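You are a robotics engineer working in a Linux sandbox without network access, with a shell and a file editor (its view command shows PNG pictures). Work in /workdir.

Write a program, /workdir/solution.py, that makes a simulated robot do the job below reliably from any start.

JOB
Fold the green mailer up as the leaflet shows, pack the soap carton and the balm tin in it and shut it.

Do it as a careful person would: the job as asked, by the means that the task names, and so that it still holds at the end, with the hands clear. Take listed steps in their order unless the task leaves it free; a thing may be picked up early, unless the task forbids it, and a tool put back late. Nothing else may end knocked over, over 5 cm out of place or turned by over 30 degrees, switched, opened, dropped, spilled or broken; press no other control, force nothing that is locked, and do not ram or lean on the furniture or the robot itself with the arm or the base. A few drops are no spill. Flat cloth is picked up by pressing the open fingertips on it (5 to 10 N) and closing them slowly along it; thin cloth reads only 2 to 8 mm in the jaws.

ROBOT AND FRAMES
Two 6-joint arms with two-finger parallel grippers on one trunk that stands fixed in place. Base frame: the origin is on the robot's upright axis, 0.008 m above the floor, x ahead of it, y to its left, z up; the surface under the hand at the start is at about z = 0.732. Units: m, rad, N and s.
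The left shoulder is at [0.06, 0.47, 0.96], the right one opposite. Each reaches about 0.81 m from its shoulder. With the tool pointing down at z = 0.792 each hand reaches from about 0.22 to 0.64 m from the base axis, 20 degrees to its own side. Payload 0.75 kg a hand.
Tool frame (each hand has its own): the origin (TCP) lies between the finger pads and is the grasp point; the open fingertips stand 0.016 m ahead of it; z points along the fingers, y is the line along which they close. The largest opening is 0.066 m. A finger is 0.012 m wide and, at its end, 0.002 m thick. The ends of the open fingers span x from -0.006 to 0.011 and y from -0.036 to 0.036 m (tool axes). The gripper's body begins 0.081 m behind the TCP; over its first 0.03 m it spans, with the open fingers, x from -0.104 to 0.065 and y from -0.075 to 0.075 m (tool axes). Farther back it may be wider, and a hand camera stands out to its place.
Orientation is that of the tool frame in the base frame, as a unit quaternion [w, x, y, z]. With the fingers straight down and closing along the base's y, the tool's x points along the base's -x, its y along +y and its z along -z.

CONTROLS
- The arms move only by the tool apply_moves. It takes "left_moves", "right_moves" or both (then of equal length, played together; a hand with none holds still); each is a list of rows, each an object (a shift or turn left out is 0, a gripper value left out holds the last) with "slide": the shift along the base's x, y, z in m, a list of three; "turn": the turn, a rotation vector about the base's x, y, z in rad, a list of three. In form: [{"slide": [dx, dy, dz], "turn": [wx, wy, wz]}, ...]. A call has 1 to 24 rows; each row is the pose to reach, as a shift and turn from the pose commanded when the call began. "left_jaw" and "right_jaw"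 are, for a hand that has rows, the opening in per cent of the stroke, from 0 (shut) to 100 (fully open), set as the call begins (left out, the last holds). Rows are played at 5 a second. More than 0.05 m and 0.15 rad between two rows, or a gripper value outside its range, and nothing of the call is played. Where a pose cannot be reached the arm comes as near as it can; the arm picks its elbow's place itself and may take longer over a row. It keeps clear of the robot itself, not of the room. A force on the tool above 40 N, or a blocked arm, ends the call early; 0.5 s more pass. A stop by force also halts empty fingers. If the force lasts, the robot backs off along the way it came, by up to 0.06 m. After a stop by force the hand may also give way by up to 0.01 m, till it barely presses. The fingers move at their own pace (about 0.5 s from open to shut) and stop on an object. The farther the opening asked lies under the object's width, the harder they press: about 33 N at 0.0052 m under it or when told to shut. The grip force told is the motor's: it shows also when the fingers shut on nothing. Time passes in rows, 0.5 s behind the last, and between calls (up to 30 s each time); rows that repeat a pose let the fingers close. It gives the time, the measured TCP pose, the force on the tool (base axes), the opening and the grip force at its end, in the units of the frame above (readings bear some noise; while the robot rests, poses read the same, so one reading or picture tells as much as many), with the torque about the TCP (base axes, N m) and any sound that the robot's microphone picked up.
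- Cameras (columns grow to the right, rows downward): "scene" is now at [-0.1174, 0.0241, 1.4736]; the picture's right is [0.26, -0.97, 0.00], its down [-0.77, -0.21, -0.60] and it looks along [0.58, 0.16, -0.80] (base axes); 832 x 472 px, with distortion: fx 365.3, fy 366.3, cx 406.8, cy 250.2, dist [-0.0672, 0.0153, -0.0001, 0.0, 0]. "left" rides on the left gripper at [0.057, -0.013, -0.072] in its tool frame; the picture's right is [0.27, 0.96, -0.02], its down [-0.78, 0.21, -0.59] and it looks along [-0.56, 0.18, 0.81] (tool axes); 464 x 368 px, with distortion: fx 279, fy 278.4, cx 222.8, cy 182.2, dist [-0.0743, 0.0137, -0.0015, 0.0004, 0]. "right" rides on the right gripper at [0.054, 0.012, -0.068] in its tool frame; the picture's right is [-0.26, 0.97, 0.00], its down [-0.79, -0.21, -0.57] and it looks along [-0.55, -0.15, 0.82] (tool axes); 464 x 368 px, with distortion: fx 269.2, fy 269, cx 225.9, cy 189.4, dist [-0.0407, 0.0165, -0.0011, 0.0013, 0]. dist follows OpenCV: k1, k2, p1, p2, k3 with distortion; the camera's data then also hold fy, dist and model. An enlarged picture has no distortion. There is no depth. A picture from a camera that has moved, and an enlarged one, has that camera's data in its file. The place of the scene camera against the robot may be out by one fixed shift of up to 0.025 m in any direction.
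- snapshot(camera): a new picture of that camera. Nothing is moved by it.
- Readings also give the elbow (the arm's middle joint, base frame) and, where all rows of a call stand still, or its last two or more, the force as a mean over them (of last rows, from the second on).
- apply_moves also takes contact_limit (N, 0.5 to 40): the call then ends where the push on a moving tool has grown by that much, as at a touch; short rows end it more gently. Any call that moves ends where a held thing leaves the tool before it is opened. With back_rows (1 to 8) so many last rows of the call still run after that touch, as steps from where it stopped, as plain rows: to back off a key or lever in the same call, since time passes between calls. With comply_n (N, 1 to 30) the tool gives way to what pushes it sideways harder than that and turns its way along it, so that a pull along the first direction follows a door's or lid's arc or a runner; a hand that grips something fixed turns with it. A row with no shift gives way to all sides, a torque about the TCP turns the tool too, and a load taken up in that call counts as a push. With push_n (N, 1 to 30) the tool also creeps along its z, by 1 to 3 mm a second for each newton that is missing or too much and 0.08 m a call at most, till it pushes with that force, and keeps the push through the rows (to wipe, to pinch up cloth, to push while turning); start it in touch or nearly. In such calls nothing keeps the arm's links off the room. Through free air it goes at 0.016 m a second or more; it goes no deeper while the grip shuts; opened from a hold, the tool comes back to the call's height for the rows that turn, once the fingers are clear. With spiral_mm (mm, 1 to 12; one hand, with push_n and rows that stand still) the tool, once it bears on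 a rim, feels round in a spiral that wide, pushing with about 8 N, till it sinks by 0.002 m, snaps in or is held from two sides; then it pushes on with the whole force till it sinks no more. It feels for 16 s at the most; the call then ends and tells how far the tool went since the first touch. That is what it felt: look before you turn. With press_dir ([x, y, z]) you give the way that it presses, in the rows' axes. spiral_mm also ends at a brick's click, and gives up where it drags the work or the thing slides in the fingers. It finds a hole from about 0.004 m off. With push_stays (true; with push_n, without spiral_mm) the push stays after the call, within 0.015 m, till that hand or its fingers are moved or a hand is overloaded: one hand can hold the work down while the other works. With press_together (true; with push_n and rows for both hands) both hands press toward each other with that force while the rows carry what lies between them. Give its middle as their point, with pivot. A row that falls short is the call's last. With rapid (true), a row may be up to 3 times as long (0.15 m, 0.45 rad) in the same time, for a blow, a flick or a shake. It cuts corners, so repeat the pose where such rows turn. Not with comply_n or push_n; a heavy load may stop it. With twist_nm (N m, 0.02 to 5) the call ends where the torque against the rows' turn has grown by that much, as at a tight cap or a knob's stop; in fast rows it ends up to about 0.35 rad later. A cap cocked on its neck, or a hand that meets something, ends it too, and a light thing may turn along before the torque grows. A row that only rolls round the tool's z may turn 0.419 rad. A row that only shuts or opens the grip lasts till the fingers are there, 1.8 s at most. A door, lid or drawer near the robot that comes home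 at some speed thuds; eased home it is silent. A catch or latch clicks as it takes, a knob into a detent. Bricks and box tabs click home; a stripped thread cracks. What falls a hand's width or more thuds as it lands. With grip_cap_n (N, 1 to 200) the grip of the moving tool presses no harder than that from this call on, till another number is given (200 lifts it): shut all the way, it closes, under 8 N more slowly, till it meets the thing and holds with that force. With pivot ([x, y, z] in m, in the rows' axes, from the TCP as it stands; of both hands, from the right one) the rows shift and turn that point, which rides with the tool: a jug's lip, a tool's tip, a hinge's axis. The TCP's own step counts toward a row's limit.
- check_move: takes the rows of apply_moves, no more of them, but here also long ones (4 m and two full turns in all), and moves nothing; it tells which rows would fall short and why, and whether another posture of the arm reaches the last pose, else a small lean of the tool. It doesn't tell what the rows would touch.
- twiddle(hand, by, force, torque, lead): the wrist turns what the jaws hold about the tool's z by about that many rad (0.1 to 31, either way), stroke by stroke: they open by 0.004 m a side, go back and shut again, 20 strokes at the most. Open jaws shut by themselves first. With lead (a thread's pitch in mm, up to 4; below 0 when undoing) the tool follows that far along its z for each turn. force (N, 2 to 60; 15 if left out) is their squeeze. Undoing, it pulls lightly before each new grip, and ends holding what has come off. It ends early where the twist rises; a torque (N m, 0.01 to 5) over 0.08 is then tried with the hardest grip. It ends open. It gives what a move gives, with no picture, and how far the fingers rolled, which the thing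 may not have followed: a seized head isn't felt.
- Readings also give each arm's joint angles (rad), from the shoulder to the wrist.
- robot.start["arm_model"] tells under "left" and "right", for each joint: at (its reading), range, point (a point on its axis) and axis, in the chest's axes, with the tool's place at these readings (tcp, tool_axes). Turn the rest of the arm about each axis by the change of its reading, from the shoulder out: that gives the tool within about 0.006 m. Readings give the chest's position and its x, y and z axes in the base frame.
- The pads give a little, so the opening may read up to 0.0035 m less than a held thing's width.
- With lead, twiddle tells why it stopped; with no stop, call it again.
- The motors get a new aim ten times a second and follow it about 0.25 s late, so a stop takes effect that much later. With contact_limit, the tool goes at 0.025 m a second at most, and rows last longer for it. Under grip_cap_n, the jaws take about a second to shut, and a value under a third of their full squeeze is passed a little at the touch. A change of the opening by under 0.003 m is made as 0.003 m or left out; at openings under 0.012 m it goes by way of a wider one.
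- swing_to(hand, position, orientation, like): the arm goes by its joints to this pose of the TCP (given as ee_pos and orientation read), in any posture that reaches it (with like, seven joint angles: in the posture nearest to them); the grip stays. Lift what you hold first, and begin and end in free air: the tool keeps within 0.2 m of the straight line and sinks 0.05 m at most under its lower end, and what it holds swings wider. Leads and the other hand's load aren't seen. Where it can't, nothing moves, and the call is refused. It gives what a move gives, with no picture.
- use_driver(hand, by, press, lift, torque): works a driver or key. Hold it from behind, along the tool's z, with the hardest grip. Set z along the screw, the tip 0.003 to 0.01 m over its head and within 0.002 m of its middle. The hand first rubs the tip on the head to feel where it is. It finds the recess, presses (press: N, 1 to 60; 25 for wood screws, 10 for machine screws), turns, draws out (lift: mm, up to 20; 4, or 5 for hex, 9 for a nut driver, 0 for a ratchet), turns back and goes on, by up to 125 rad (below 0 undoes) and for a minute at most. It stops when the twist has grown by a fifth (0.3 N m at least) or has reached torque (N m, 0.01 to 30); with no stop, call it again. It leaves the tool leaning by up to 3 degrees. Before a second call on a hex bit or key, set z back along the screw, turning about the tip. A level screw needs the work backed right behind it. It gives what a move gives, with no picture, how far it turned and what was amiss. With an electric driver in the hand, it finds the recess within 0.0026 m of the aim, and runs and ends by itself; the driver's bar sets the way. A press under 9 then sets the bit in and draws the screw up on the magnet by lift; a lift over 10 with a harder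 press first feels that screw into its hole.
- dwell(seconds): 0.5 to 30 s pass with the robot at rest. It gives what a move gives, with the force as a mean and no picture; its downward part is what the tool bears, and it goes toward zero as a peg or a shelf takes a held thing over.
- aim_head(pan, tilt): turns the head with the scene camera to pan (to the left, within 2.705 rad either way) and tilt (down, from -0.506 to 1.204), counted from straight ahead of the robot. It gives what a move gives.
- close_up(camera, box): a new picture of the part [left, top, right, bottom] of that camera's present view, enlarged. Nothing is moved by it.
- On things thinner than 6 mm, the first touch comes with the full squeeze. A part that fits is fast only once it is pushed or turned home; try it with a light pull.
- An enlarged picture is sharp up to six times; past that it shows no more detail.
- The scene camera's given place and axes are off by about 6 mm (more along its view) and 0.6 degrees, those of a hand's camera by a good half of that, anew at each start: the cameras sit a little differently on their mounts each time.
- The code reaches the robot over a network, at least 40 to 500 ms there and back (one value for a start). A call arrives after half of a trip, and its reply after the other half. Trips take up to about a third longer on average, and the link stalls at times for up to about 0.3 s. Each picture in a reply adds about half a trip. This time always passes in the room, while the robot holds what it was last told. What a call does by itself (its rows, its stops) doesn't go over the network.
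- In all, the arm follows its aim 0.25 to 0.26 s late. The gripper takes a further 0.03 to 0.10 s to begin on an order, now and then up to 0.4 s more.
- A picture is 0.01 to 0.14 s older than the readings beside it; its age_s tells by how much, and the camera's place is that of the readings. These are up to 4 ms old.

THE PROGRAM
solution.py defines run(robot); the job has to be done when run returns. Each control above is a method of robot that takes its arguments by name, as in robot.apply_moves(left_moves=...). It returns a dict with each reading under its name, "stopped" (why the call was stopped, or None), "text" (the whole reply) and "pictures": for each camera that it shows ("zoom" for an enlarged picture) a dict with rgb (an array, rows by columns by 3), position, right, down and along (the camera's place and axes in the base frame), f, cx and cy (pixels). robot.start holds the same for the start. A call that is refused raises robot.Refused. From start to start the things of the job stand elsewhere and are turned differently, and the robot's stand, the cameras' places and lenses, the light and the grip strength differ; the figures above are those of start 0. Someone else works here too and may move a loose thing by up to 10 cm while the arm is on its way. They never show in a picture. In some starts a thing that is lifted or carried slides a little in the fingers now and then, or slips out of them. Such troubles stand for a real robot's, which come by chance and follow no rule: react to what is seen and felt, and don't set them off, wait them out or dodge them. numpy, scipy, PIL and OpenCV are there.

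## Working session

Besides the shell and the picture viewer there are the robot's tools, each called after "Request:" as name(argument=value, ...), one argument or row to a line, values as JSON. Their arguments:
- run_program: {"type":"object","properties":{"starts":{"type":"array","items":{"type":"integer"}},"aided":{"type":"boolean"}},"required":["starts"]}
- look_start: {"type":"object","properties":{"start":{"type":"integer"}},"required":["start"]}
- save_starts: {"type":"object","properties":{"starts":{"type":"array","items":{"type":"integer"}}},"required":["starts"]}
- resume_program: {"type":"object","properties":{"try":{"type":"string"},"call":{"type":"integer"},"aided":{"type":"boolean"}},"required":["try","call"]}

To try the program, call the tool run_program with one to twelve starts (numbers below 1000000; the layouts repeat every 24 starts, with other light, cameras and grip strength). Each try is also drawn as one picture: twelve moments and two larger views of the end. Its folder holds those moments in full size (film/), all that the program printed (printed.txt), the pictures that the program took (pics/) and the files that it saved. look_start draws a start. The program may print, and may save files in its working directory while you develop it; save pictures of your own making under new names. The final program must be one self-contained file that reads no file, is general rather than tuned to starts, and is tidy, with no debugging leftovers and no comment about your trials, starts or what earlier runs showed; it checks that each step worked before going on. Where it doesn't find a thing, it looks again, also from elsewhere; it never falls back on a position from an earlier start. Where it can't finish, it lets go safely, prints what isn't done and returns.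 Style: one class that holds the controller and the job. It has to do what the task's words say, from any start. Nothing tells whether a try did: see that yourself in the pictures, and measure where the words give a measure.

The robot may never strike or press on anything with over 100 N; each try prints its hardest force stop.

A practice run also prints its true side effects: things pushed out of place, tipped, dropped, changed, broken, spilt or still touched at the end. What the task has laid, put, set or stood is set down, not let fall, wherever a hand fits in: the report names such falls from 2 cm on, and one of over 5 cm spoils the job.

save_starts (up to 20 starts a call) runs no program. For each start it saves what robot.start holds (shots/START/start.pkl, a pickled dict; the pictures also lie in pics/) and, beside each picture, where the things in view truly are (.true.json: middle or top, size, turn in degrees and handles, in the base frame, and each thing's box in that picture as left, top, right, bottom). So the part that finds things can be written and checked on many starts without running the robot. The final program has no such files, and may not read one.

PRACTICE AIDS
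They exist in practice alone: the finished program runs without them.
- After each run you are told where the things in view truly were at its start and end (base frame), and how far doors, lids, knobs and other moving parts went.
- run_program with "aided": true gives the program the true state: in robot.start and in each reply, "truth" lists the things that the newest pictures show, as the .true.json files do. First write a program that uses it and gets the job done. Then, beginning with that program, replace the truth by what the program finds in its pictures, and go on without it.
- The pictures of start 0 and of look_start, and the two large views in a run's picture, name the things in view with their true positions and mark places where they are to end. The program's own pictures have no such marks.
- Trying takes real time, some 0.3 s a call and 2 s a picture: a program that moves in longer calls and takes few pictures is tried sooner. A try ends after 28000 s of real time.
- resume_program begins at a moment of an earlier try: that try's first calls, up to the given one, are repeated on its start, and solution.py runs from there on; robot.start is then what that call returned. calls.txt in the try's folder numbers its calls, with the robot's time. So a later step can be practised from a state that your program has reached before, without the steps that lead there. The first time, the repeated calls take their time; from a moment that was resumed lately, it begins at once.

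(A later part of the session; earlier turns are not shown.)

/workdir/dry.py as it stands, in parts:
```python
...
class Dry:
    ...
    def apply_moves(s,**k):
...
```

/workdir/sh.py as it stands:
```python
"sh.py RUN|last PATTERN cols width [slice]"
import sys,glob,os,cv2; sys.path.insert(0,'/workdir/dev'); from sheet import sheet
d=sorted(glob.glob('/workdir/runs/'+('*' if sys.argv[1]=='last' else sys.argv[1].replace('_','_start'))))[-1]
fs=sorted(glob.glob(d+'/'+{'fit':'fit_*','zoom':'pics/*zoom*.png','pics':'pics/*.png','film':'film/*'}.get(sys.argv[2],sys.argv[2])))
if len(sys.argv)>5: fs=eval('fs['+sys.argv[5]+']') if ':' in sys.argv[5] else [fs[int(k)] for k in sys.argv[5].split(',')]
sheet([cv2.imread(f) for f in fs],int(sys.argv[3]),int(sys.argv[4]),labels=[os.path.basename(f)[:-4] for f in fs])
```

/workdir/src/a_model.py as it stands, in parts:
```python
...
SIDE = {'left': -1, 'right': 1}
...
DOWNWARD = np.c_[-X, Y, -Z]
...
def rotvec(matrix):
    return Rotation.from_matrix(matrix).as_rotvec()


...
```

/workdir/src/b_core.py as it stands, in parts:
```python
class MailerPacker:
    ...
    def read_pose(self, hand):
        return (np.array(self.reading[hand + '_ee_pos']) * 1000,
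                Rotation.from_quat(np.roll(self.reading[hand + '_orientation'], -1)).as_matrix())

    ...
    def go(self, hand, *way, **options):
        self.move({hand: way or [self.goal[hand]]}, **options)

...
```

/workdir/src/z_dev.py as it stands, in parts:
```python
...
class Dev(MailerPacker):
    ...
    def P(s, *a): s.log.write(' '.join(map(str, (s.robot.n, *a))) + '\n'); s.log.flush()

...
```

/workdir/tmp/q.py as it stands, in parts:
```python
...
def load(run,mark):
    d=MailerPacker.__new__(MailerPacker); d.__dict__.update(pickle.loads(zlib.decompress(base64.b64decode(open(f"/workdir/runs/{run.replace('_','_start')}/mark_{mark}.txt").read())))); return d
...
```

```bash
cd /workdir && ./lg 080_2 395 470 190; python3 sh.py 080_2 'top_*' 5 300
```

```text
395 lock_side l -90,-3,7 e0,-3,-3 F-2,-2,26 w9.0 g12 M405,110,-100,t0 LbE=90 LfE=90 Li=96 Lo=90 Lt=84 f=89
396 relax l -89,-3,7 e0,0,0 F-1,-2,-2 w8.9 g12 M405,110,-100,t0 LbE=90 LfE=90 Li=96 Lo=90 Lt=84 f=89
396 ===== fold_left_side
397 jaws r 89,0,36 e8,8,-1 F-6,1,0 w28.5 g0 M405,109,-100,t0 f=89
398 withdraw r 79,-30,129 e-2,10,4 F-3,1,-7 w28.5 g0 M405,109,-100,t0 b=89 f=89
399 swing r 363,-11,256 e-12,2,24 F-9,8,1 w28.5 g0 M405,108,-100,t0 b=89 f=89 lid=-24
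400 carry l -92,13,7 e-2,16,0 F-4,8,14 w9.0 g12 M367,119,-47,t0 b=89 f=89 lid=-23
401 jaws l -93,8,7 e-3,11,0 F-4,5,18 w29.5 g0 M370,113,-46,t0 b=89 f=89 lid=-23
402 withdraw l -106,-39,102 e-15,2,-12 F0,0,-8 w29.8 g0 M352,113,-43,t0 b=90 f=89 lid=-23 tuck=21
404 swing l -276,254,214 e18,12,-18 F8,6,1 w29.8 g0 M352,113,-43,t0 b=90 lid=-23 tuck=21
404 ===== clear_tray
405 fit 177/180 350,110,731,-44 off 2,3,-1,1 t0 lid=-24 tuck=20
406 spot soap 360 0.75 [ 267. -164.] 60 local [ 130. -255.] true [ 271. -159.  749.] -120.0 0
407 swing r 133,-248,119 e7,-10,13 F3,-13,2 w66.0 g0 M352,113,-43,t0 f=89 tuck=21
408 spot soap 130 0.74 [ 270. -163.] 60 local [ 132. -252.] true [ 271. -159.  749.] -120.0 0
409 put_in r 131,-253,45 e2,-10,7 F-1,2,4 w66.0 g0 M352,113,-43,t0 f=89 tuck=21
410 put_in r 133,-259,14 e1,-5,3 F-1,3,5 w66.0 g0 M352,113,-43,t0 f=89 lid=-23 tuck=21
411 jaws r 133,-260,13 e1,-5,2 F1,-7,5 w51.4 g33 M352,113,-43,t0 f=89 lid=-23 tuck=21
412 put_in r 132,-251,86 e0,4,-5 F0,1,-8 w51.4 g33 M352,113,-43,t0 f=89 tuck=21
414 swing r 19,-49,104 e49,-44,14 F4,-9,1 w51.4 g33 M352,113,-43,t0 b=90 f=89 lid=-23 !right hand out of reach, approached as far as the arm can: row 1 (row 1: joint 2 at its end (1 is at th
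415 withdraw r 19,-49,108 e49,-44,-52 F1,-1,-1 w51.4 g33 M352,113,-43,t0 b=90 f=89 lid=-23 !right hand out of reach, approached as far as the arm can: row 3 (row 3: joint 2 at its end (1 is 
415 ! Trouble: a pose is out of reach
416 relax l -255,265,210 e2,4,-4 F0,0,5 w29.8 g0 M352,113,-43,t0 b=90 f=89 lid=-23
417 relax r 33,-60,90 e14,-11,-18 F-1,2,1 w51.4 g33 M352,113,-43,t0 b=90 f=89 lid=-23 !right hand out of reach, approached as far as the arm can: row 4 (row 4: joint 2 at its end (1 is at th
417 !tight relax rq1 -0.11
417 ! Trouble: a pose is out of reach
418 relax l -252,268,206 e3,3,-4 F-1,-1,5 w29.8 g0 M352,113,-43,t0 b=90 f=89 lid=-23
419 relax r 34,-77,70 e-1,-13,-8 F-9,14,15 w51.3 g33 M352,111,-43,t9 b=90 f=89 lid=-23
419 !tight relax rq1 -0.11
420 withdraw l -255,263,261 e1,1,-3 F1,1,-6 w29.8 g0 M352,111,-43,t10 b=90 f=89 lid=-23
421 jaws r 53,-78,53 e18,-14,-24 F-3,10,1 w66.0 g0 M353,111,-43,t0 b=89 f=89 lid=-24
421 !tight jaws rq1 -0.11
422 withdraw r 46,-104,87 e27,-46,-89 F-10,29,-4 w66.0 g0 M345,101,-44,t0 b=90 f=89 lid=-24
422 !tight withdraw rq1 -0.12
423 swing l -271,252,230 e4,3,-3 F6,4,2 w29.8 g0 M345,101,-44,t0 b=90 f=89 lid=-24
425 swing r 262,-301,166 e23,-18,-66 F2,10,-2 w66.0 g0 M345,101,-44,t0 f=89 lid=-24 tuck=21
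425 !tight swing rq2 -0.05
426 fit 166/171 343,98,731,-45 off 2,3,-1,1 t0 lid=-25 tuck=21
427 fit 169/172 343,98,731,-45 off 2,3,-1,1 t0 lid=-25 tuck=21
428 spot soap 360 0.36 [ 626. -100.] 99 local [341.  57.] true [326.  16. 757.] -36.0 90
428 swing r 262,-285,166 e0,0,0 F2,10,-2 w66.0 g0 M345,101,-44,t0 f=89 lid=-24 tuck=21
428 ! Trouble: row 1 steps farther than a row can; nothing moved
429 relax l -277,263,227 e0,0,-1 F5,4,2 w29.8 g0 M345,101,-44,t0 f=89 lid=-24 tuck=21
430 relax r 262,-285,166 e0,0,0 F1,9,-2 w66.0 g0 M345,101,-44,t0 f=89 lid=-24 tuck=21
431 withdraw r 256,-295,227 e-1,-6,6 F1,2,-7 w66.0 g0 M345,101,-44,t0 lid=-24 tuck=21
432 withdraw l -279,260,281 e-2,-2,-3 F1,1,-6 w29.8 g0 M345,101,-44,t0 f=89 lid=-24 tuck=21
433 swing l -280,260,230 e0,0,-3 F0,1,5 w29.8 g0 M345,101,-44,t0 lid=-24 tuck=21
434 swing r 235,-275,237 e-4,-8,5 F-2,-10,-3 w66.0 g0 M345,101,-44,t0 lid=-24 tuck=21
435 fit 169/172 343,98,731,-45 off 2,3,-1,1 t0 lid=-25 tuck=21
436 fit 168/172 343,98,731,-45 off 2,3,-1,1 t0 lid=-25 tuck=21
437 spot soap 360 0.35 [626. -99.] 99 local [340.  58.] true [326.  16. 757.] -36.0 90
438 swing r 195,-79,190 e-10,-31,-21 F1,-18,-3 w66.0 g0 M345,101,-44,t0 b=90 f=89 lid=-24 tuck=21
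439 spot soap 170 0.38 [ 628. -108.] 99 local [348.  53.] true [326.  16. 757.] -36.0 90
440 swing r 311,-126,216 e7,22,5 F5,21,2 w66.0 g0 M345,101,-44,t0 lid=-24 tuck=21
440 !tight swing rq2 -0.19
441 spot soap 170 0.34 [ 673. -139.] 99 local [402.  63.] true [326.  16. 757.] -36.0 90
442 swing r 106,-134,213 e-7,4,2 F0,-2,-2 w66.0 g0 M345,101,-44,t0 f=89 lid=-24 tuck=21
443 spot soap 170 0.27 [344.  35.] 141 local [ 45. -44.] true [326.  16. 757.] -36.0 90
444 swing r 420,-230,222 e18,17,11 F8,14,1 w66.0 g0 M345,101,-44,t0 b=90 lid=-24 tuck=21
445 spot soap 170 0.21 [ 699. -257.] 21 local [503.  -3.] true [326.  16. 757.] -36.0 90
446 swing r 212,-235,222 e1,4,11 F0,14,1 w66.0 g0 M345,101,-44,t0 f=89 lid=-24 tuck=21
447 spot soap 170 0.20 [ 531. -110.] 21 local [280. -16.] true [326.  16. 757.] -36.0 90
448 swing r 319,-331,222 e10,7,11 F5,10,0 w66.0 g0 M345,101,-44,t0 b=90 lid=-24 tuck=21
449 spot soap 170 0.22 [ 572. -227.] 21 local [391. -71.] true [326.  16. 757.] -36.0 90
450 swing r 10,-251,201 e-10,-22,-10 F7,-10,-3 w66.0 g0 M345,101,-44,t0 f=89 tuck=21
451 spot soap 170 0.23 [319.  27.] 45 local [ 33. -67.] true [326.  16. 757.] -36.0 90
452 swing r 115,-323,225 e-3,7,14 F-2,10,2 w66.0 g0 M345,101,-44,t0 f=89 lid=-24 tuck=21
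453 spot soap 170 0.20 [441. -79.] 21 local [194. -57.] true [326.  16. 757.] -36.0 90
454 swing r 220,-426,232 e4,4,21 F1,8,1 w66.0 g0 M345,101,-44,t0 b=90 lid=-24 tuck=21
455 spot soap 170 0.32 [ 440. -222.] 21 local [ 294. -160.] true [326.  16. 757.] -36.0 90
455 ! Trouble: the soap carton is not to be seen
456 relax l -280,260,228 e0,0,-1 F1,1,5 w29.8 g0 M345,101,-44,t0 b=90 lid=-24 tuck=21
457 relax r 222,-428,236 e1,-1,4 F0,2,-6 w66.0 g0 M345,101,-44,t0 b=90 lid=-24 tuck=21
458 withdraw r 224,-429,291 e1,0,5 F-1,1,-6 w66.0 g0 M345,101,-44,t0 b=90 lid=-24 tuck=21
459 withdraw l -282,257,284 e-2,-3,0 F0,0,-6 w29.8 g0 M345,101,-44,t0 b=90 lid=-24 tuck=21
460 swing l -280,261,233 e0,0,0 F1,1,5 w29.8 g0 M345,101,-44,t0 b=90 lid=-24 tuck=21
461 swing r 230,-266,210 e-9,1,-23 F1,-10,0 w66.0 g0 M345,101,-44,t0 f=89 lid=-24 tuck=21
462 fit 169/172 343,98,731,-45 off 2,3,-1,1 t0 lid=-25 tuck=21
462 ! Not done: pack the soap carton, pack the balm tin, fold the tuck, fold the left wing, fold the right wing, shut the lid
```

View /workdir/tmp/m.png

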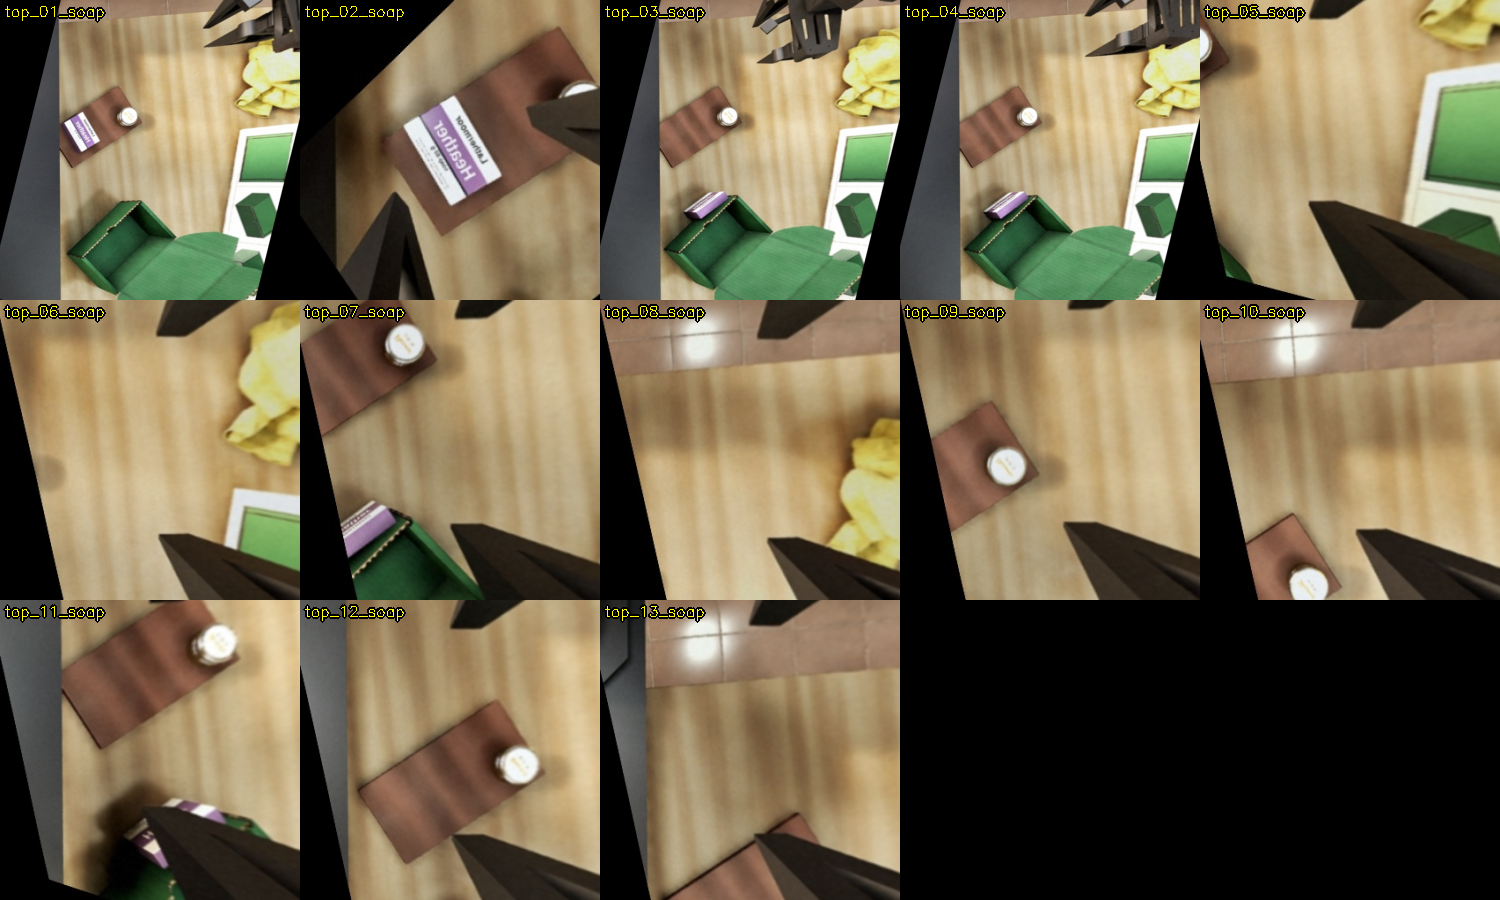

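```bash
cd /workdir && sed -n '412,418p' runs/080_start2/calls.txt | cut -c1-400; ./lg 080_2 120 135 200; echo; ./lg 080_2 262 352 170
```

```text
412 1021.5 s apply_moves
413 1027.5 s apply_moves
414 1028.5 s apply_moves
415 1030.0 s apply_moves
416 1031.7 s apply_moves
417 1033.4 s apply_moves
418 1034.4 s apply_moves
120 fit 158/168 389,237,731,-94 off 0,3,0,0 t0 f=25 b=48 tuck=19
121 handfit 81/84 [ 0.1  0.6 -0.4]
122 lift_flap l -26,-86,11 e-1,0,-1 F1,2,4 w65.8 g0 M389,240,-94,t0 b=48 f=25
123 lift_flap l -25,-88,3 e0,-2,2 F-3,-5,30 w65.0 g0 M389,240,-94,t0 b=48 f=25
124 lift_flap l -25,-79,3 e0,5,1 F-4,-2,18 w46.0 g5 M389,240,-94,t0 b=48 f=38
125 lift_flap l -24,-70,21 e1,-1,1 F-4,-7,16 w40.9 g0 M389,240,-94,t0 b=48 f=92
127 lift_flap l -23,-74,29 e0,0,0 F1,1,11 w62.2 g9 M390,239,-95,t0 b=48 f=52 !stopped in row 2 (left hand): the force on the tool passed its limit at 46 N (the readings are from after the stop); the c
127 ! Trouble: stopped in row 2 (left hand): the force on the tool passed its limit at 46 N (the readings are from after the stop); the commanded pose is now the measured one
128 relax l -23,-74,29 e0,0,0 F0,0,13 w62.1 g9 M390,239,-95,t0 b=48 f=52
129 relax r 135,9,33 e-16,10,28 F-1,1,-8 w0.0 g26 M390,239,-95,t0 b=48 f=52
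130 withdraw l -27,-40,56 e0,0,0 F-1,-4,1 w45.4 g0 M418,241,-95,t3 Ro=-4 b=48 f=48
131 withdraw r 180,7,86 e-10,8,13 F-12,8,-8 w0.0 g26 M419,241,-94,t0 b=44 f=46
132 swing l -236,-81,233 e2,0,1 F-2,9,2 w45.4 g0 M419,241,-94,t0 b=44 f=46
133 swing r 491,-14,250 e-10,10,17 F-9,9,1 w0.0 g26 M419,241,-94,t0 b=44 f=46 tuck=22
135 fit 250/264 418,238,731,-95 off 1,3,-1,1 t0 f=47 b=42 tuck=16

262 take l -90,55,46 e0,0,-1 F1,2,6 w39.8 g0 M338,115,-88,t0 LbE=89 LfE=94 Lo=8 RbE=90 RfE=88 b=62 f=84 tuck=21
263 jaws l -90,54,45 e0,0,-1 F3,2,4 w1.8 g33 M339,115,-87,t0 LbE=90 LfE=94 Lo=8 RbE=90 RfE=88 b=62 f=84 tuck=21
264 bend_wall l -95,40,40 e-4,5,-1 F5,4,-1 w1.8 g33 M347,119,-85,t0 LbE=89 LfE=94 Lo=8 RbE=90 RfE=88 b=90 f=83 tuck=21
266 swing r 178,79,171 e8,12,1 F5,-8,4 w44.4 g0 M347,119,-85,t0 LbE=89 LfE=94 Lo=8 b=90 f=83
267 fit 169/178 345,116,731,-86 off 2,3,1,1 t0 f=83 b=90 tuck=22 LfE=95 LbE=90 Lo=0(#8) RfE=83 RbE=94 Ro=43
268 handfit 58/66 [-0.1  0.3  0.6]
269 take r 139,61,163 e3,2,0 F5,-10,4 w44.4 g0 M347,119,-85,t0 LbE=89 LfE=94 Lo=8 b=90 f=83
270 take r 69,62,145 e1,3,-2 F8,-10,6 w44.4 g0 M347,119,-85,t0 LbE=89 LfE=94 Lo=8 RbE=90 b=90 f=83 tuck=21
271 jaws r 68,62,145 e0,3,-2 F8,-10,5 w1.9 g33 M348,119,-85,t0 LbE=89 LfE=94 Lo=8 RbE=90 b=90 f=83 tuck=21
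272 lean_lid r 65,119,120 e-3,1,0 F9,-17,8 w1.9 g33 M349,120,-85,t0 LbE=89 LfE=94 Lo=8 RbE=90 b=90 f=83 lid=-46 tuck=21
272 !tight lean_lid rq1 0.03
274 lean_lid r 66,98,136 e-2,3,-2 F-10,14,1 w1.9 g33 M348,120,-85,t0 LbE=88 LfE=94 Lo=8 RbE=90 b=90 f=83 lid=-27 tuck=21
275 jaws r 66,97,136 e-2,2,-1 F1,-3,1 w31.0 g0 M348,120,-85,t0 LbE=89 LfE=94 Lo=8 RbE=90 b=90 f=83 lid=-26 tuck=21
276 withdraw r 172,110,161 e2,3,-8 F-7,14,-8 w31.0 g0 M348,119,-85,t0 LbE=89 LfE=94 Lo=8 b=90 f=83 lid=-26
277 swing r 237,-3,85 e2,-3,0 F-3,10,-9 w0.0 g26 M348,119,-85,t0 LbE=89 LfE=94 Lo=8 b=90 f=83 lid=-26
278 fit 171/181 345,116,731,-85 off 3,3,1,0 t0 f=83 b=89 lid=-27 tuck=22 LfE=91 LbE=89 Lo=0(#8) RfE=83 RbE=93 Ro=43
279 handfit 64/79 [-0.1  0.1 -0.8]
280 roll_side r 153,3,68 e3,3,2 F6,-7,4 w0.0 g26 M348,119,-85,t0 LbE=89 LfE=94 Lo=8 RbE=90 RfE=88 Ro=50 b=90
281 roll_side r 141,-2,54 e4,-2,-8 F1,0,-7 w52.4 g0 M347,120,-85,t0 LbE=89 LfE=94 Lo=8 RbE=90 RfE=88 Ro=69 b=90
282 roll_side r 91,14,65 e0,0,0 F-13,8,3 w52.0 g0 M357,139,-85,t0 LbE=93 LfE=94 Lo=8 RbE=107 RfE=96 Ro=91 Rt=84 b=90 !stopped in row 16 (right hand): the force on the too
282 ! Trouble: stopped in row 16 (right hand): the force on the tool passed its limit at 40 N (the readings are from after the stop); the commanded pose is now the measur
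283 relax l -129,66,43 e-22,19,4 F-4,-2,2 w1.8 g33 M367,170,-90,t1 LbE=104 LfE=94 Lo=8 RbE=90 RfE=88 Ro=65 Rt=64 b=92
284 relax r 94,16,64 e1,0,-1 F-15,10,0 w49.0 g0 M367,170,-90,t1 LbE=104 LfE=94 Lo=8 RbE=90 RfE=88 Ro=64 Rt=64 b=92
285 jaws r 95,15,63 e2,0,-1 F-5,5,-2 w30.1 g0 M367,170,-90,t1 LbE=104 LfE=94 Lo=8 RbE=90 RfE=88 Ro=57 Rt=48 b=92
286 withdraw r 103,-7,169 e-4,1,-7 F-2,2,-7 w30.1 g0 M367,170,-90,t1 LbE=104 LfE=94 Lo=8 Rt=44 b=92 f=83 lid=-26
287 jaws l -129,68,44 e-22,20,5 F-4,-3,2 w27.8 g0 M367,169,-90,t0 LbE=90 LfE=94 Lo=7 Rt=44 b=77 f=83 lid=-25
288 withdraw l -124,33,118 e-20,17,1 F0,1,-8 w27.8 g0 M367,169,-90,t0 LbE=90 LfE=94 Lo=7 RfE=88 Rt=44 b=77 f=83 lid=-25
290 swing l -381,26,238 e-17,14,5 F1,3,-6 w27.8 g0 M367,169,-90,t0 RbE=90 RfE=88 Ro=49 Rt=44 b=77 f=83 lid=-25 tuck=21
291 swing r 360,-57,246 e-14,-6,13 F-6,9,0 w30.1 g0 M367,169,-90,t0 LbE=90 LfE=94 Lo=7 Ro=49 Rt=44 tuck=21
293 fit 172/198 367,167,731,-91 off 0,2,-1,1 t0 f=81 b=77 lid=-27 tuck=21 LfE=96 LbE=90 Lo=0(#7) RfE=87 RbE=98 Ro=70(#49) Rt=0(#44)
294 swing r 426,-39,235 e-1,-3,2 F-7,7,1 w30.1 g0 M367,169,-90,t0 LbE=90 LfE=94 Lo=7 Ro=49 Rt=44 tuck=21
296 swing l -100,-86,101 e-8,-14,0 F-1,2,5 w49.8 g0 M367,169,-90,t0 LbE=90 LfE=94 Lo=7 RbE=90 RfE=88 Ro=49 b=77 f=83 lid=-25
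297 fit 169/192 366,167,731,-91 off 1,2,-1,1 t0 f=82 b=77 lid=-27 tuck=21 LfE=96 LbE=90 Lo=0(#7) RfE=97(#88) RbE=99(#90) Ro=70(#49)
298 handfit 73/79 [ 0.3  0.3 -0.3]
299 take l -74,-73,74 e-5,-6,0 F-3,-6,4 w49.8 g0 M367,169,-90,t0 LbE=90 LfE=94 Lo=7 RbE=90 RfE=88 Ro=49 b=77 f=83 lid=-25
300 take l -44,-65,37 e-4,-3,-3 F-3,-6,6 w49.8 g0 M367,169,-90,t0 LbE=90 LfE=94 Lo=7 RbE=90 RfE=88 Ro=49 b=77 f=83 lid=-25
300 !tight take lq5 -0.02
301 jaws l -43,-65,37 e-3,-3,-3 F-2,-4,3 w1.8 g33 M365,170,-89,t0 LbE=89 LfE=94 Lo=7 RbE=90 RfE=88 Ro=49 b=76 f=82 lid=-25
301 !tight jaws lq5 -0.02
302 bend_wall l -38,-60,39 e2,-4,-2 F-3,-7,4 w1.8 g33 M365,164,-90,t1 LbE=89 LfE=94 Lo=7 RbE=90 RfE=88 Ro=49 b=75 f=90 lid=-25
303 carry l -45,-64,38 e-5,-7,-2 F0,2,1 w1.8 g33 M330,118,-88,t0 LbE=89 LfE=94 Lo=7 RbE=90 RfE=88 Ro=49 b=75 f=90 lid=-25
304 jaws l -43,-64,38 e-3,-7,-2 F-1,-1,0 w34.8 g0 M330,118,-88,t0 LbE=89 LfE=94 Lo=7 RbE=90 RfE=88 Ro=48 b=75 f=84 lid=-25
305 withdraw l -88,-62,115 e4,-6,3 F1,-1,-7 w34.8 g0 M330,118,-88,t0 LbE=89 LfE=94 Lo=7 RbE=90 RfE=88 b=75 f=84 lid=-25 tuck=21
306 swing l -75,-7,110 e15,-36,-7 F-8,-5,0 w39.8 g0 M330,118,-88,t0 LbE=89 LfE=94 Lo=7 RbE=90 RfE=88 b=75 f=84 lid=-25 tuck=21
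307 fit 148/175 328,116,731,-88 off 2,2,-1,0 t0 f=82 b=73 lid=-24 tuck=20 LfE=95 LbE=90 Lo=0(#7) RfE=90 RbE=100(#90) Ro=74
308 hand!NOFIT 24/33 [0. 0. 0.]
309 take l -85,34,83 e5,-5,-2 F-7,-7,3 w39.8 g0 M330,118,-88,t0 LbE=89 LfE=94 Lo=7 RbE=90 RfE=88 b=75 f=84 lid=-25 tuck=21
310 take l -89,45,44 e1,0,-1 F0,-1,5 w39.8 g0 M330,118,-88,t0 LbE=89 LfE=94 Lo=7 RbE=90 RfE=88 b=75 f=84 lid=-25 tuck=21
311 jaws l -90,46,43 e0,0,-2 F-2,-3,5 w1.8 g33 M330,118,-87,t0 LbE=90 LfE=94 Lo=7 RbE=90 RfE=88 b=75 f=84 lid=-25 tuck=21
312 bend_wall l -93,36,39 e-3,1,-2 F8,4,0 w1.8 g33 M334,119,-85,t0 LbE=89 LfE=94 Lo=7 RbE=90 RfE=88 b=90 f=84 lid=-25 tuck=21
313 swing r 235,-15,88 e0,-15,3 F0,2,3 w0.0 g25 M334,119,-85,t0 LbE=88 LfE=94 Lo=7 Rt=44 b=90 f=84 lid=-25
314 fit 136/152 332,117,731,-86 off 2,2,-1,1 t0 f=83 b=90 lid=-27 tuck=22 LfE=95 LbE=91 Lo=0(#7) RfE=83 RbE=96 Ro=74 Rt=0(#44)
315 handfit 30/39 [ 0.5  0.6 -0.6]
316 roll_side r 155,6,60 e5,6,-6 F6,-6,2 w0.0 g25 M334,119,-85,t0 LbE=88 LfE=94 Lo=7 RbE=90 RfE=88 Ro=48 Rt=44 b=90
317 roll_side r 142,12,56 e5,12,-6 F0,1,-8 w51.7 g0 M334,119,-85,t0 LbE=88 LfE=94 Lo=7 RbE=90 RfE=88 Ro=58 Rt=45 b=90
318 roll_side r 78,47,52 e-5,47,20 F-6,2,5 w52.0 g1 M335,119,-84,t0 LbE=88 LfE=94 Lo=7 RbE=90 RfE=90 Ri=26 Ro=90 Rt=89 b=90
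319 roll_side r 87,47,38 e-3,47,18 F-6,2,5 w51.9 g1 M335,119,-84,t0 LbE=88 LfE=94 Lo=7 RbE=90 RfE=90 Ri=49 Ro=90 Rt=92 b=90
320 roll_side r 87,45,32 e-3,45,18 F4,-2,6 w42.1 g1 M335,119,-84,t0 LbE=88 LfE=94 Lo=7 RbE=90 RfE=90 Ri=58 Ro=90 Rt=94 b=90
321 roll_side r 86,45,31 e-4,45,17 F-5,3,4 w28.3 g1 M335,119,-84,t0 LbE=87 LfE=94 Lo=7 RbE=90 RfE=89 Ri=66 Ro=89 Rt=95 b=90
322 roll_side r 86,44,31 e-4,44,17 F-5,0,5 w19.3 g18 M334,117,-84,t0 LbE=87 LfE=94 Lo=7 RbE=90 RfE=89 Ri=73 Ro=89 Rt=91 b=90
322 ===== pinch_right
323 lock_side r 88,42,36 e-2,42,8 F-18,9,-10 w17.3 g12 M333,115,-85,t2 LbE=87 LfE=94 Lo=7 RbE=90 RfE=89 Ri=83 Ro=89 Rt=84 b=90
324 jaws r 89,41,36 e-1,41,8 F-4,1,-7 w17.4 g8 M332,115,-85,t2 LbE=87 LfE=94 Lo=7 RbE=90 RfE=89 Ri=84 Ro=89 Rt=83 b=90
325 lock_side r 88,41,24 e-2,41,14 F1,-3,16 w19.2 g9 M332,115,-85,t0 LbE=87 LfE=94 Lo=7 RbE=90 RfE=89 Ri=84 Ro=89 Rt=83 b=90
326 relax r 83,84,47 e-5,43,23 F9,-6,1 w16.8 g6 M358,110,-73,t5 LbE=76 LfE=94 Lo=7 RbE=90 RfE=89 Ri=91 Ro=89 Rt=78 b=89
327 lock_side r 87,44,36 e-3,44,8 F-9,4,-10 w15.8 g3 M333,118,-85,t2 LbE=88 LfE=94 Lo=7 RbE=90 RfE=89 Ri=93 Ro=89 Rt=77 b=90
328 jaws r 88,43,37 e-2,43,9 F-1,0,-9 w13.9 g11 M333,118,-85,t2 LbE=88 LfE=94 Lo=7 RbE=90 RfE=89 Ri=98 Ro=89 Rt=74 b=90
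329 lock_side r 89,41,23 e-1,41,13 F-5,2,20 w13.7 g12 M331,118,-85,t0 LbE=88 LfE=94 Lo=7 RbE=90 RfE=89 Ri=103 Ro=90 Rt=71 b=90
330 relax r 86,76,34 e-3,35,11 F11,-8,-1 w9.5 g14 M356,117,-77,t6 LbE=82 LfE=94 Lo=7 RbE=90 RfE=90 Ri=111 Ro=90 Rt=69 b=90
331 lock_side r 88,44,37 e-2,44,9 F-2,1,-8 w16.3 g1 M336,119,-86,t3 LbE=88 LfE=94 Lo=7 RbE=90 RfE=90 Ri=100 Ro=89 Rt=72 b=91
332 jaws r 88,44,37 e-2,44,9 F-9,6,-2 w13.7 g4 M336,119,-86,t3 LbE=88 LfE=94 Lo=7 RbE=90 RfE=90 Ri=101 Ro=89 Rt=72 b=91
333 lock_side r 88,42,23 e-2,42,13 F-9,3,12 w14.7 g8 M333,118,-85,t1 LbE=88 LfE=94 Lo=7 RbE=90 RfE=90 Ri=101 Ro=89 Rt=72 b=91
334 relax r 83,87,49 e-6,45,26 F7,-4,1 w13.7 g5 M360,112,-73,t6 LbE=76 LfE=94 Lo=7 RbE=90 RfE=90 Ri=106 Ro=90 Rt=70 b=89
335 lock_side r 88,45,37 e-2,45,9 F-8,4,-8 w13.9 g2 M339,117,-83,t2 LbE=86 LfE=94 Lo=7 RbE=90 RfE=90 Ri=100 Ro=89 Rt=73 b=90
336 jaws r 89,45,38 e-1,45,10 F-9,5,-2 w8.7 g17 M339,118,-83,t2 LbE=86 LfE=94 Lo=7 RbE=90 RfE=90 Ri=110 Ro=90 Rt=70 b=90
337 lock_side r 90,42,26 e0,42,16 F-7,3,26 w9.0 g18 M336,118,-83,t1 LbE=86 LfE=94 Lo=7 RbE=90 RfE=90 Ri=104 Ro=90 Rt=77 b=91
338 relax r 84,87,48 e-5,45,22 F10,-6,1 w10.5 g16 M361,114,-71,t2 LbE=76 LfE=94 Lo=7 RbE=90 RfE=90 Ri=104 Ro=90 Rt=76 b=90
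339 lock_side r 91,46,35 e1,46,7 F-1,1,-9 w14.5 g0 M354,115,-75,t2 LbE=78 LfE=94 Lo=7 RbE=90 RfE=90 Ri=103 Ro=90 Rt=77 b=90
340 jaws r 91,47,37 e1,47,9 F-13,5,-2 w10.8 g8 M354,116,-75,t2 LbE=79 LfE=94 Lo=7 RbE=90 RfE=90 Ri=103 Ro=90 Rt=77 b=90
341 lock_side r 91,45,29 e1,45,19 F-2,1,22 w10.0 g16 M352,117,-76,t1 LbE=79 LfE=94 Lo=7 RbE=90 RfE=90 Ri=101 Ro=90 Rt=79 b=91
342 relax r 82,80,45 e-9,35,17 F8,-7,-1 w11.2 g12 M375,119,-67,t5 LbE=73 LfE=94 Lo=7 RbE=90 RfE=90 Ri=100 Ro=90 Rt=80 b=90 !heard: click, click
342 ===== fold_right_side
343 jaws l -94,39,41 e-7,4,1 F-3,-1,6 w28.2 g0 M384,121,-70,t6 LbE=74 LfE=98 Lo=7
344 withdraw l -93,7,118 e-4,0,-1 F-1,1,-8 w28.2 g0 M405,126,-79,t8 LbE=76 LfE=94 Lo=7 b=90 f=88
346 swing l -359,39,237 e3,17,5 F1,2,-7 w28.2 g0 M405,126,-79,t8 LbE=76 LfE=94 b=90 f=88 lid=-25 tuck=21
349 !NOFIT 55/106 406,137,732,-84 off -1,-11,17,5 t8 lid=-19 tuck=-3(#21) LfE=95 LbE=85(#76)
349 ! Trouble: the mailer is not where it should be
350 relax l -358,41,237 e1,2,0 F1,-9,-4 w28.2 g0 M405,126,-79,t8 LbE=76 LfE=94 b=90 f=88 lid=-25 tuck=21
351 relax r 81,131,68 e-5,40,19 F13,-7,5 w9.0 g8 M443,133,-75,t16 LbE=76 LfE=94 b=90 f=88 lid=-25 tuck=21
352 withdraw l -361,41,293 e1,1,1 F0,1,-6 w28.2 g0 M443,134,-75,t17 LbE=76 LfE=94 b=90 f=88 lid=-25 tuck=21
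```

```bash
cd /workdir && cat tmp/q.py; cat dr; cat jobs/a1.py; python3 -c "
import pickle
s=pickle.load(open('shots/2/start.pkl','rb'))
for j in s['arm_model']['right']['joints'] if 'joints' in s['arm_model']['right'] else s['arm_model']['right']: print(j)
"
```

```text
import sys; sys.dont_write_bytecode=True
sys.path.insert(0,'/workdir'); from solution import *
def load(run,mark):
    d=MailerPacker.__new__(MailerPacker); d.__dict__.update(pickle.loads(zlib.decompress(base64.b64decode(open(f"/workdir/runs/{run.replace('_','_start')}/mark_{mark}.txt").read())))); return d
if __name__=='__main__':
    d=load('077_0','fold_front')
    for P,least,slope in (((377,229,733,-112),50,55),((365,215,733,-114),50,55),((360,205,733,-115),50,55),((360,205,733,-115),45,55)):
        d.state[:4]=P; up=toward(Y,Z,least)
        g=d.at(FOOT['back']+115*X+39*up,toward(-X,-up,slope),np.cross(X,up)); print(P,np.degrees(d.posture('right',*g[:2])).round(), d.world(np.array([226,54,0])).round(), d.world(np.array([226,-54,0])).round())
#!/bin/bash
cd /workdir; for i in "$@"; do python3 dry.py $i | grep -v '^$' | grep -v '^=' | grep -v -E 'lift_side left|tuck/hull[24]|wing/hull1' | cut -c1-200 | head -8; grep '!' tmp/log.txt | head; done
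def job(d): d.work()
at
range
point
axis
slides
tcp
tool_axes
```

```bash
cd /workdir && cat > jobs/s1.py <<'EOF'
def job(d):
    R = d.robot
    def show(tag):
        d.P(tag, *[(h[0], (d.read_pose(h)[0] - d.command[h][0]).round(1), np.degrees(rotvec(d.read_pose(h)[1] @ d.command[h][1].T)).round(1)) for h in SIDE])
    def wiggle():
        for h in SIDE:
            d.reading = R.apply_moves(**{h + '_moves': [{'slide': [0, 0, z]} for z in (.02, .04, .04, .02, 0, 0)]})
    def sync(h):
        p, M = d.command[h]
        d.reading = R.swing_to(hand=h, position=(p / 1000).tolist(), orientation=np.roll(Rotation.from_matrix(M).as_quat(), 1).tolist(), like=d.reading[h + '_joint angles'])
    show('start'); wiggle(); show('wiggle')
    d.go('right', (np.array([400., -50, 900]), DOWNWARD, 0 * Z))
    d.go('left', (np.array([400., 420, 900]), DOWNWARD, 0 * Z))
    show('moved'); wiggle(); show('wiggle')
    d.P(d.reading['text'])
    for h in SIDE: sync(h); show('sync ' + h)
    d.P(d.reading['text'])
    wiggle(); show('wiggle')
    d.reading = R.apply_moves(left_moves=[{'slide': [0, 0, -.01 * i]} for i in range(1, 22)], contact_limit=15)
    d.P(d.reading['text']); show('stop')
    r = d.read_pose('left')
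    d.reading = R.dwell(seconds=2); show('dwell')
    d.reading = R.apply_moves(left_moves=[{'slide': [0, 0, .02 * i]} for i in range(1, 6)])
    d.command['left'] = r[0] + 100 * Z, r[1]
    show('up'); wiggle(); show('wiggle')
    d.P(R.check_move(right_moves=[{'slide': [0, 0, 0]}])['text'])
    d.P(R.check_move(right_moves=[{'slide': [.5, 0, 0]}])['text'])
    for h in SIDE: sync(h); show('sync ' + h)
    wiggle(); show('wiggle')
    d.reading = R.apply_moves(right_moves=[{'slide': [.02 * i, 0, 0]} for i in range(1, 10)])
    d.P(d.reading['text']); show('far')
    d.reading = R.apply_moves(right_moves=[{'slide': [-.02 * i, 0, 0]} for i in range(1, 10)])
    d.P(d.reading['text']); show('back');  wiggle(); show('wiggle')
EOF
./mk s1; python3 -c "
import pickle
s=pickle.load(open('shots/2/start.pkl','rb'))
print(s['arm_model']['right']['range'])"
```

```text
[[-3.05433, 3.05433], [-1.81514, 1.22173], [0.0, 0.0], [0.03491, 3.10669], [-3.05433, 3.05433], [-1.8326, 2.19911], [-3.05433, 3.05433]]
```

Request:
run_program(
  starts=[0],
  aided=true,
)

```text
start 0: the program ran to its end; ended at 44 s after 25 calls; force stops 0; side effects: none; picture: runs/081_start0/film.png
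truly, at the start (base frame, m): green mailer middle [0.363, 0.258, 0.734], turned -64.0 degrees; soap carton middle [0.342, -0.065, 0.75], turned 96.0 degrees; green mailer inside top [0.367, 0.26, 0.735], turned -64.0 degrees; balm tin middle [0.441, -0.099, 0.749], turned 28.0 degrees; green mailer left back ear middle [0.392, 0.399, 0.734], turned to 0.0 degrees (shut 90.0, open 0.0); green mailer left lid wing middle [0.475, 0.428, 0.734], turned to 0.0 degrees (shut 90.0, open 0.0); green mailer left outer wall middle [0.309, 0.371, 0.734], turned to -0.0 degrees (shut 90.0, open 0.0); green mailer left wall top middle [0.294, 0.402, 0.734], turned to 0.0 degrees (shut 90.0, open 0.0); green mailer left inner wall middle [0.279, 0.433, 0.734], turned to 0.0 degrees (shut 90.0, open 0.0); green mailer back wall middle [0.443, 0.296, 0.734], turned to -0.0 degrees (shut 90.0, open 0.0); green mailer lid middle [0.521, 0.333, 0.734], turned to -0.0 degrees (shut 90.0, open 0.0); green mailer left front ear middle [0.235, 0.324, 0.734], turned to -0.0 degrees (shut 90.0, open 0.0); order board middle [0.377, -0.089, 0.736], turned -105.0 degrees; green mailer tuck flap middle [0.595, 0.369, 0.734], turned to -0.0 degrees (shut 90.0, open 0.0); green mailer front wall middle [0.284, 0.22, 0.734], turned to 0.0 degrees (shut 90.0, open 0.0); green mailer right back ear middle [0.491, 0.192, 0.734], turned to 0.0 degrees (shut 90.0, open 0.0)
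truly, at the end (base frame, m): green mailer middle [0.363, 0.258, 0.734], turned -64.0 degrees; soap carton middle [0.342, -0.065, 0.75], turned 96.0 degrees; green mailer inside top [0.367, 0.26, 0.735], turned -64.0 degrees; balm tin middle [0.441, -0.099, 0.749], turned 28.0 degrees; green mailer left back ear middle [0.391, 0.399, 0.734], turned to 0.0 degrees (shut 90.0, open 0.0); green mailer left lid wing middle [0.475, 0.428, 0.734], turned to 0.0 degrees (shut 90.0, open 0.0); green mailer left outer wall middle [0.309, 0.371, 0.734], turned to 0.0 degrees (shut 90.0, open 0.0); green mailer left wall top middle [0.294, 0.402, 0.734], turned to -0.0 degrees (shut 90.0, open 0.0); green mailer left inner wall middle [0.279, 0.433, 0.734], turned to -0.0 degrees (shut 90.0, open 0.0); green mailer back wall middle [0.442, 0.296, 0.734], turned to -0.0 degrees (shut 90.0, open 0.0); green mailer lid middle [0.52, 0.333, 0.734], turned to 0.0 degrees (shut 90.0, open 0.0); order board middle [0.377, -0.089, 0.736], turned -105.0 degrees; green mailer left front ear middle [0.235, 0.324, 0.734], turned to 0.0 degrees (shut 90.0, open 0.0); green mailer tuck flap middle [0.595, 0.369, 0.734], turned to -0.0 degrees (shut 90.0, open 0.0); green mailer right front ear middle [0.335, 0.117, 0.734], turned to 0.0 degrees (shut 90.0, open 0.0); green mailer front wall middle [0.284, 0.22, 0.734], turned to -0.0 degrees (shut 90.0, open 0.0)
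truly, parts that move: green mailer left back ear turns from 90 (shut) to 0 (open) degrees: 0 at the start, 0 to 0 on the way, 0 at the end; green mailer left lid wing turns from 90 (shut) to 0 (open) degrees: 0 at the start, 0 to 0 on the way, 0 at the end; green mailer left outer wall turns from 90 (shut) to 0 (open) degrees: -0 at the start, -0 to -0 on the way, 0 at the end; green mailer left wall top turns from 90 (shut) to 0 (open) degrees: 0 at the start, 0 to 0 on the way, -0 at the end; green mailer left inner wall turns from 90 (shut) to 0 (open) degrees: 0 at the start, 0 to 0 on the way, -0 at the end; green mailer back wall turns from 90 (shut) to 0 (open) degrees: -0 at the start, -0 to -0 on the way, -0 at the end; green mailer lid turns from 90 (shut) to 0 (open) degrees: -0 at the start, -0 to -0 on the way, 0 at the end; green mailer left front ear turns from 90 (shut) to 0 (open) degrees: -0 at the start, -0 to -0 on the way, 0 at the end
```

```bash
cd /workdir && cat runs/081_start0/log.txt | grep -v -E '^(left|right)_|^chest|^head|^clock' | cut -c1-700
```

```text
0 start ('l', array([-2.3,  0.3, -6.6]), array([ 0.2,  1.2, -0. ])) ('r', array([-0.2, -0.3, -9.9]), array([-1.3,  0.7,  0. ]))
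2 wiggle ('l', array([-1.6,  0.2, -2.5]), array([ 0. ,  0.6, -0.1])) ('r', array([  1. ,   1.5, -16.1]), array([-1.9,  1. , -0.1]))
3 job r 397,-53,151 e1,-3,-1 F-13,-15,-1 w66.1 g0 M363,258,-64,t0 
4 job l 395,421,150 e-1,1,-2 F2,0,6 w66.1 g0 M363,258,-64,t0 
4 moved ('l', array([-1.7,  1.5, -2.7]), array([-0. ,  0.9, -0.2])) ('r', array([-2.8, -5.9, -8.8]), array([-1.3,  1.2, -0.2]))
6 wiggle ('l', array([-1.1,  1.6, -1.9]), array([-0. ,  0.9, -0.2])) ('r', array([ 0.1, -2.6, -2.8]), array([-0.5,  0.5, -0.2]))
6 clock: 10.8
right joints allow a turn about the tool's z of: [2.094, -3.84]
7 sync left ('l', array([-1.1,  0.3, -2.6]), array([ 0.3,  0.6, -0. ])) ('r', array([ 0.1, -2.6, -2.8]), array([-0.5,  0.5, -0.2]))
8 sync right ('l', array([-1.2, -0.2, -2.6]), array([ 0.1,  0.6, -0. ])) ('r', array([ 0. , -2.7, -4.6]), array([-0.8,  0.6, -0.2]))
8 clock: 12.4
10 wiggle ('l', array([ 0.5,  0.5, -1.1]), array([ 0.1,  0.4, -0. ])) ('r', array([-0.4, -2.5, -6. ]), array([-0.8,  0.6, -0.2]))
11 clock: 23.3
left joints allow a turn about the tool's z of: [3.142, -2.793]
stopped in row 17 (left hand): the force on the tool changed by as much as was asked; the commanded pose now lies on the row's line, as far along as the tool got
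11 stop ('l', array([  -1.3,    0.4, -151.2]), array([-0.2,  0.4, -0.4])) ('r', array([-0.7, -2.3, -6.2]), array([-0.6,  0.7, -0.2]))
12 dwell ('l', array([  -1.4,    0.3, -151.2]), array([-0. ,  0.4, -0.4])) ('r', array([-0.7, -2.3, -6.2]), array([-0.6,  0.7, -0.2]))
13 up ('l', array([-5.8,  0.4, -7.3]), array([0.3, 1.5, 0.5])) ('r', array([-0.7, -2.3, -6.2]), array([-0.6,  0.7, -0.2]))
15 wiggle ('l', array([ 0.8, -0.6,  3.6]), array([0.1, 0. , 0.6])) ('r', array([ 0.7, -0.6, -2.6]), array([-0.3,  0.5, -0.2]))
16 every row is in reach
17 right hand would fall short: row 1 (row 1: the arm is stretched; short by 0.43 m and 0.0 rad; no clear posture reaches the last pose from here)
18 sync left ('l', array([-0.9, -0.4, -0.4]), array([0.1, 0.2, 0.1])) ('r', array([ 0.7, -0.6, -2.6]), array([-0.3,  0.5, -0.2]))
19 sync right ('l', array([-0.8, -0.5, -0.8]), array([0.1, 0.2, 0.1])) ('r', array([ 0. , -2.4, -6.1]), array([-0.8,  0.6, -0.2]))
21 wiggle ('l', array([-1.2, -0.2, -1.8]), array([0.1, 0.2, 0.1])) ('r', array([-1.4, -0.7, -4.9]), array([-0.6,  0.5, -0.2]))
22 clock: 38.0
right hand out of reach, approached as far as the arm can: row 4 (row 4: the arm is stretched; short by 0.009 m and 0.0 rad)
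right joints allow a turn about the tool's z of: [2.269, -3.84]
22 far ('l', array([-1.2, -0.2, -1.8]), array([0.1, 0.2, 0.1])) ('r', array([ 69.4,  -1.3, -10.4]), array([-1. ,  0.7, -0.3]))
23 clock: 40.5
right joints allow a turn about the tool's z of: [1.92, -4.014]
23 back ('l', array([-1.2, -0.2, -1.8]), array([0.1, 0.2, 0.1])) ('r', array([-111.2,   -4. ,  -15.5]), array([-1.8,  1.3,  0.3]))
25 wiggle ('l', array([-1. , -0.3, -2.2]), array([0.1, 0.2, 0.1])) ('r', array([-109.2,   -0.5,   -1.9]), array([-0.4,  0.4,  0.1]))
```

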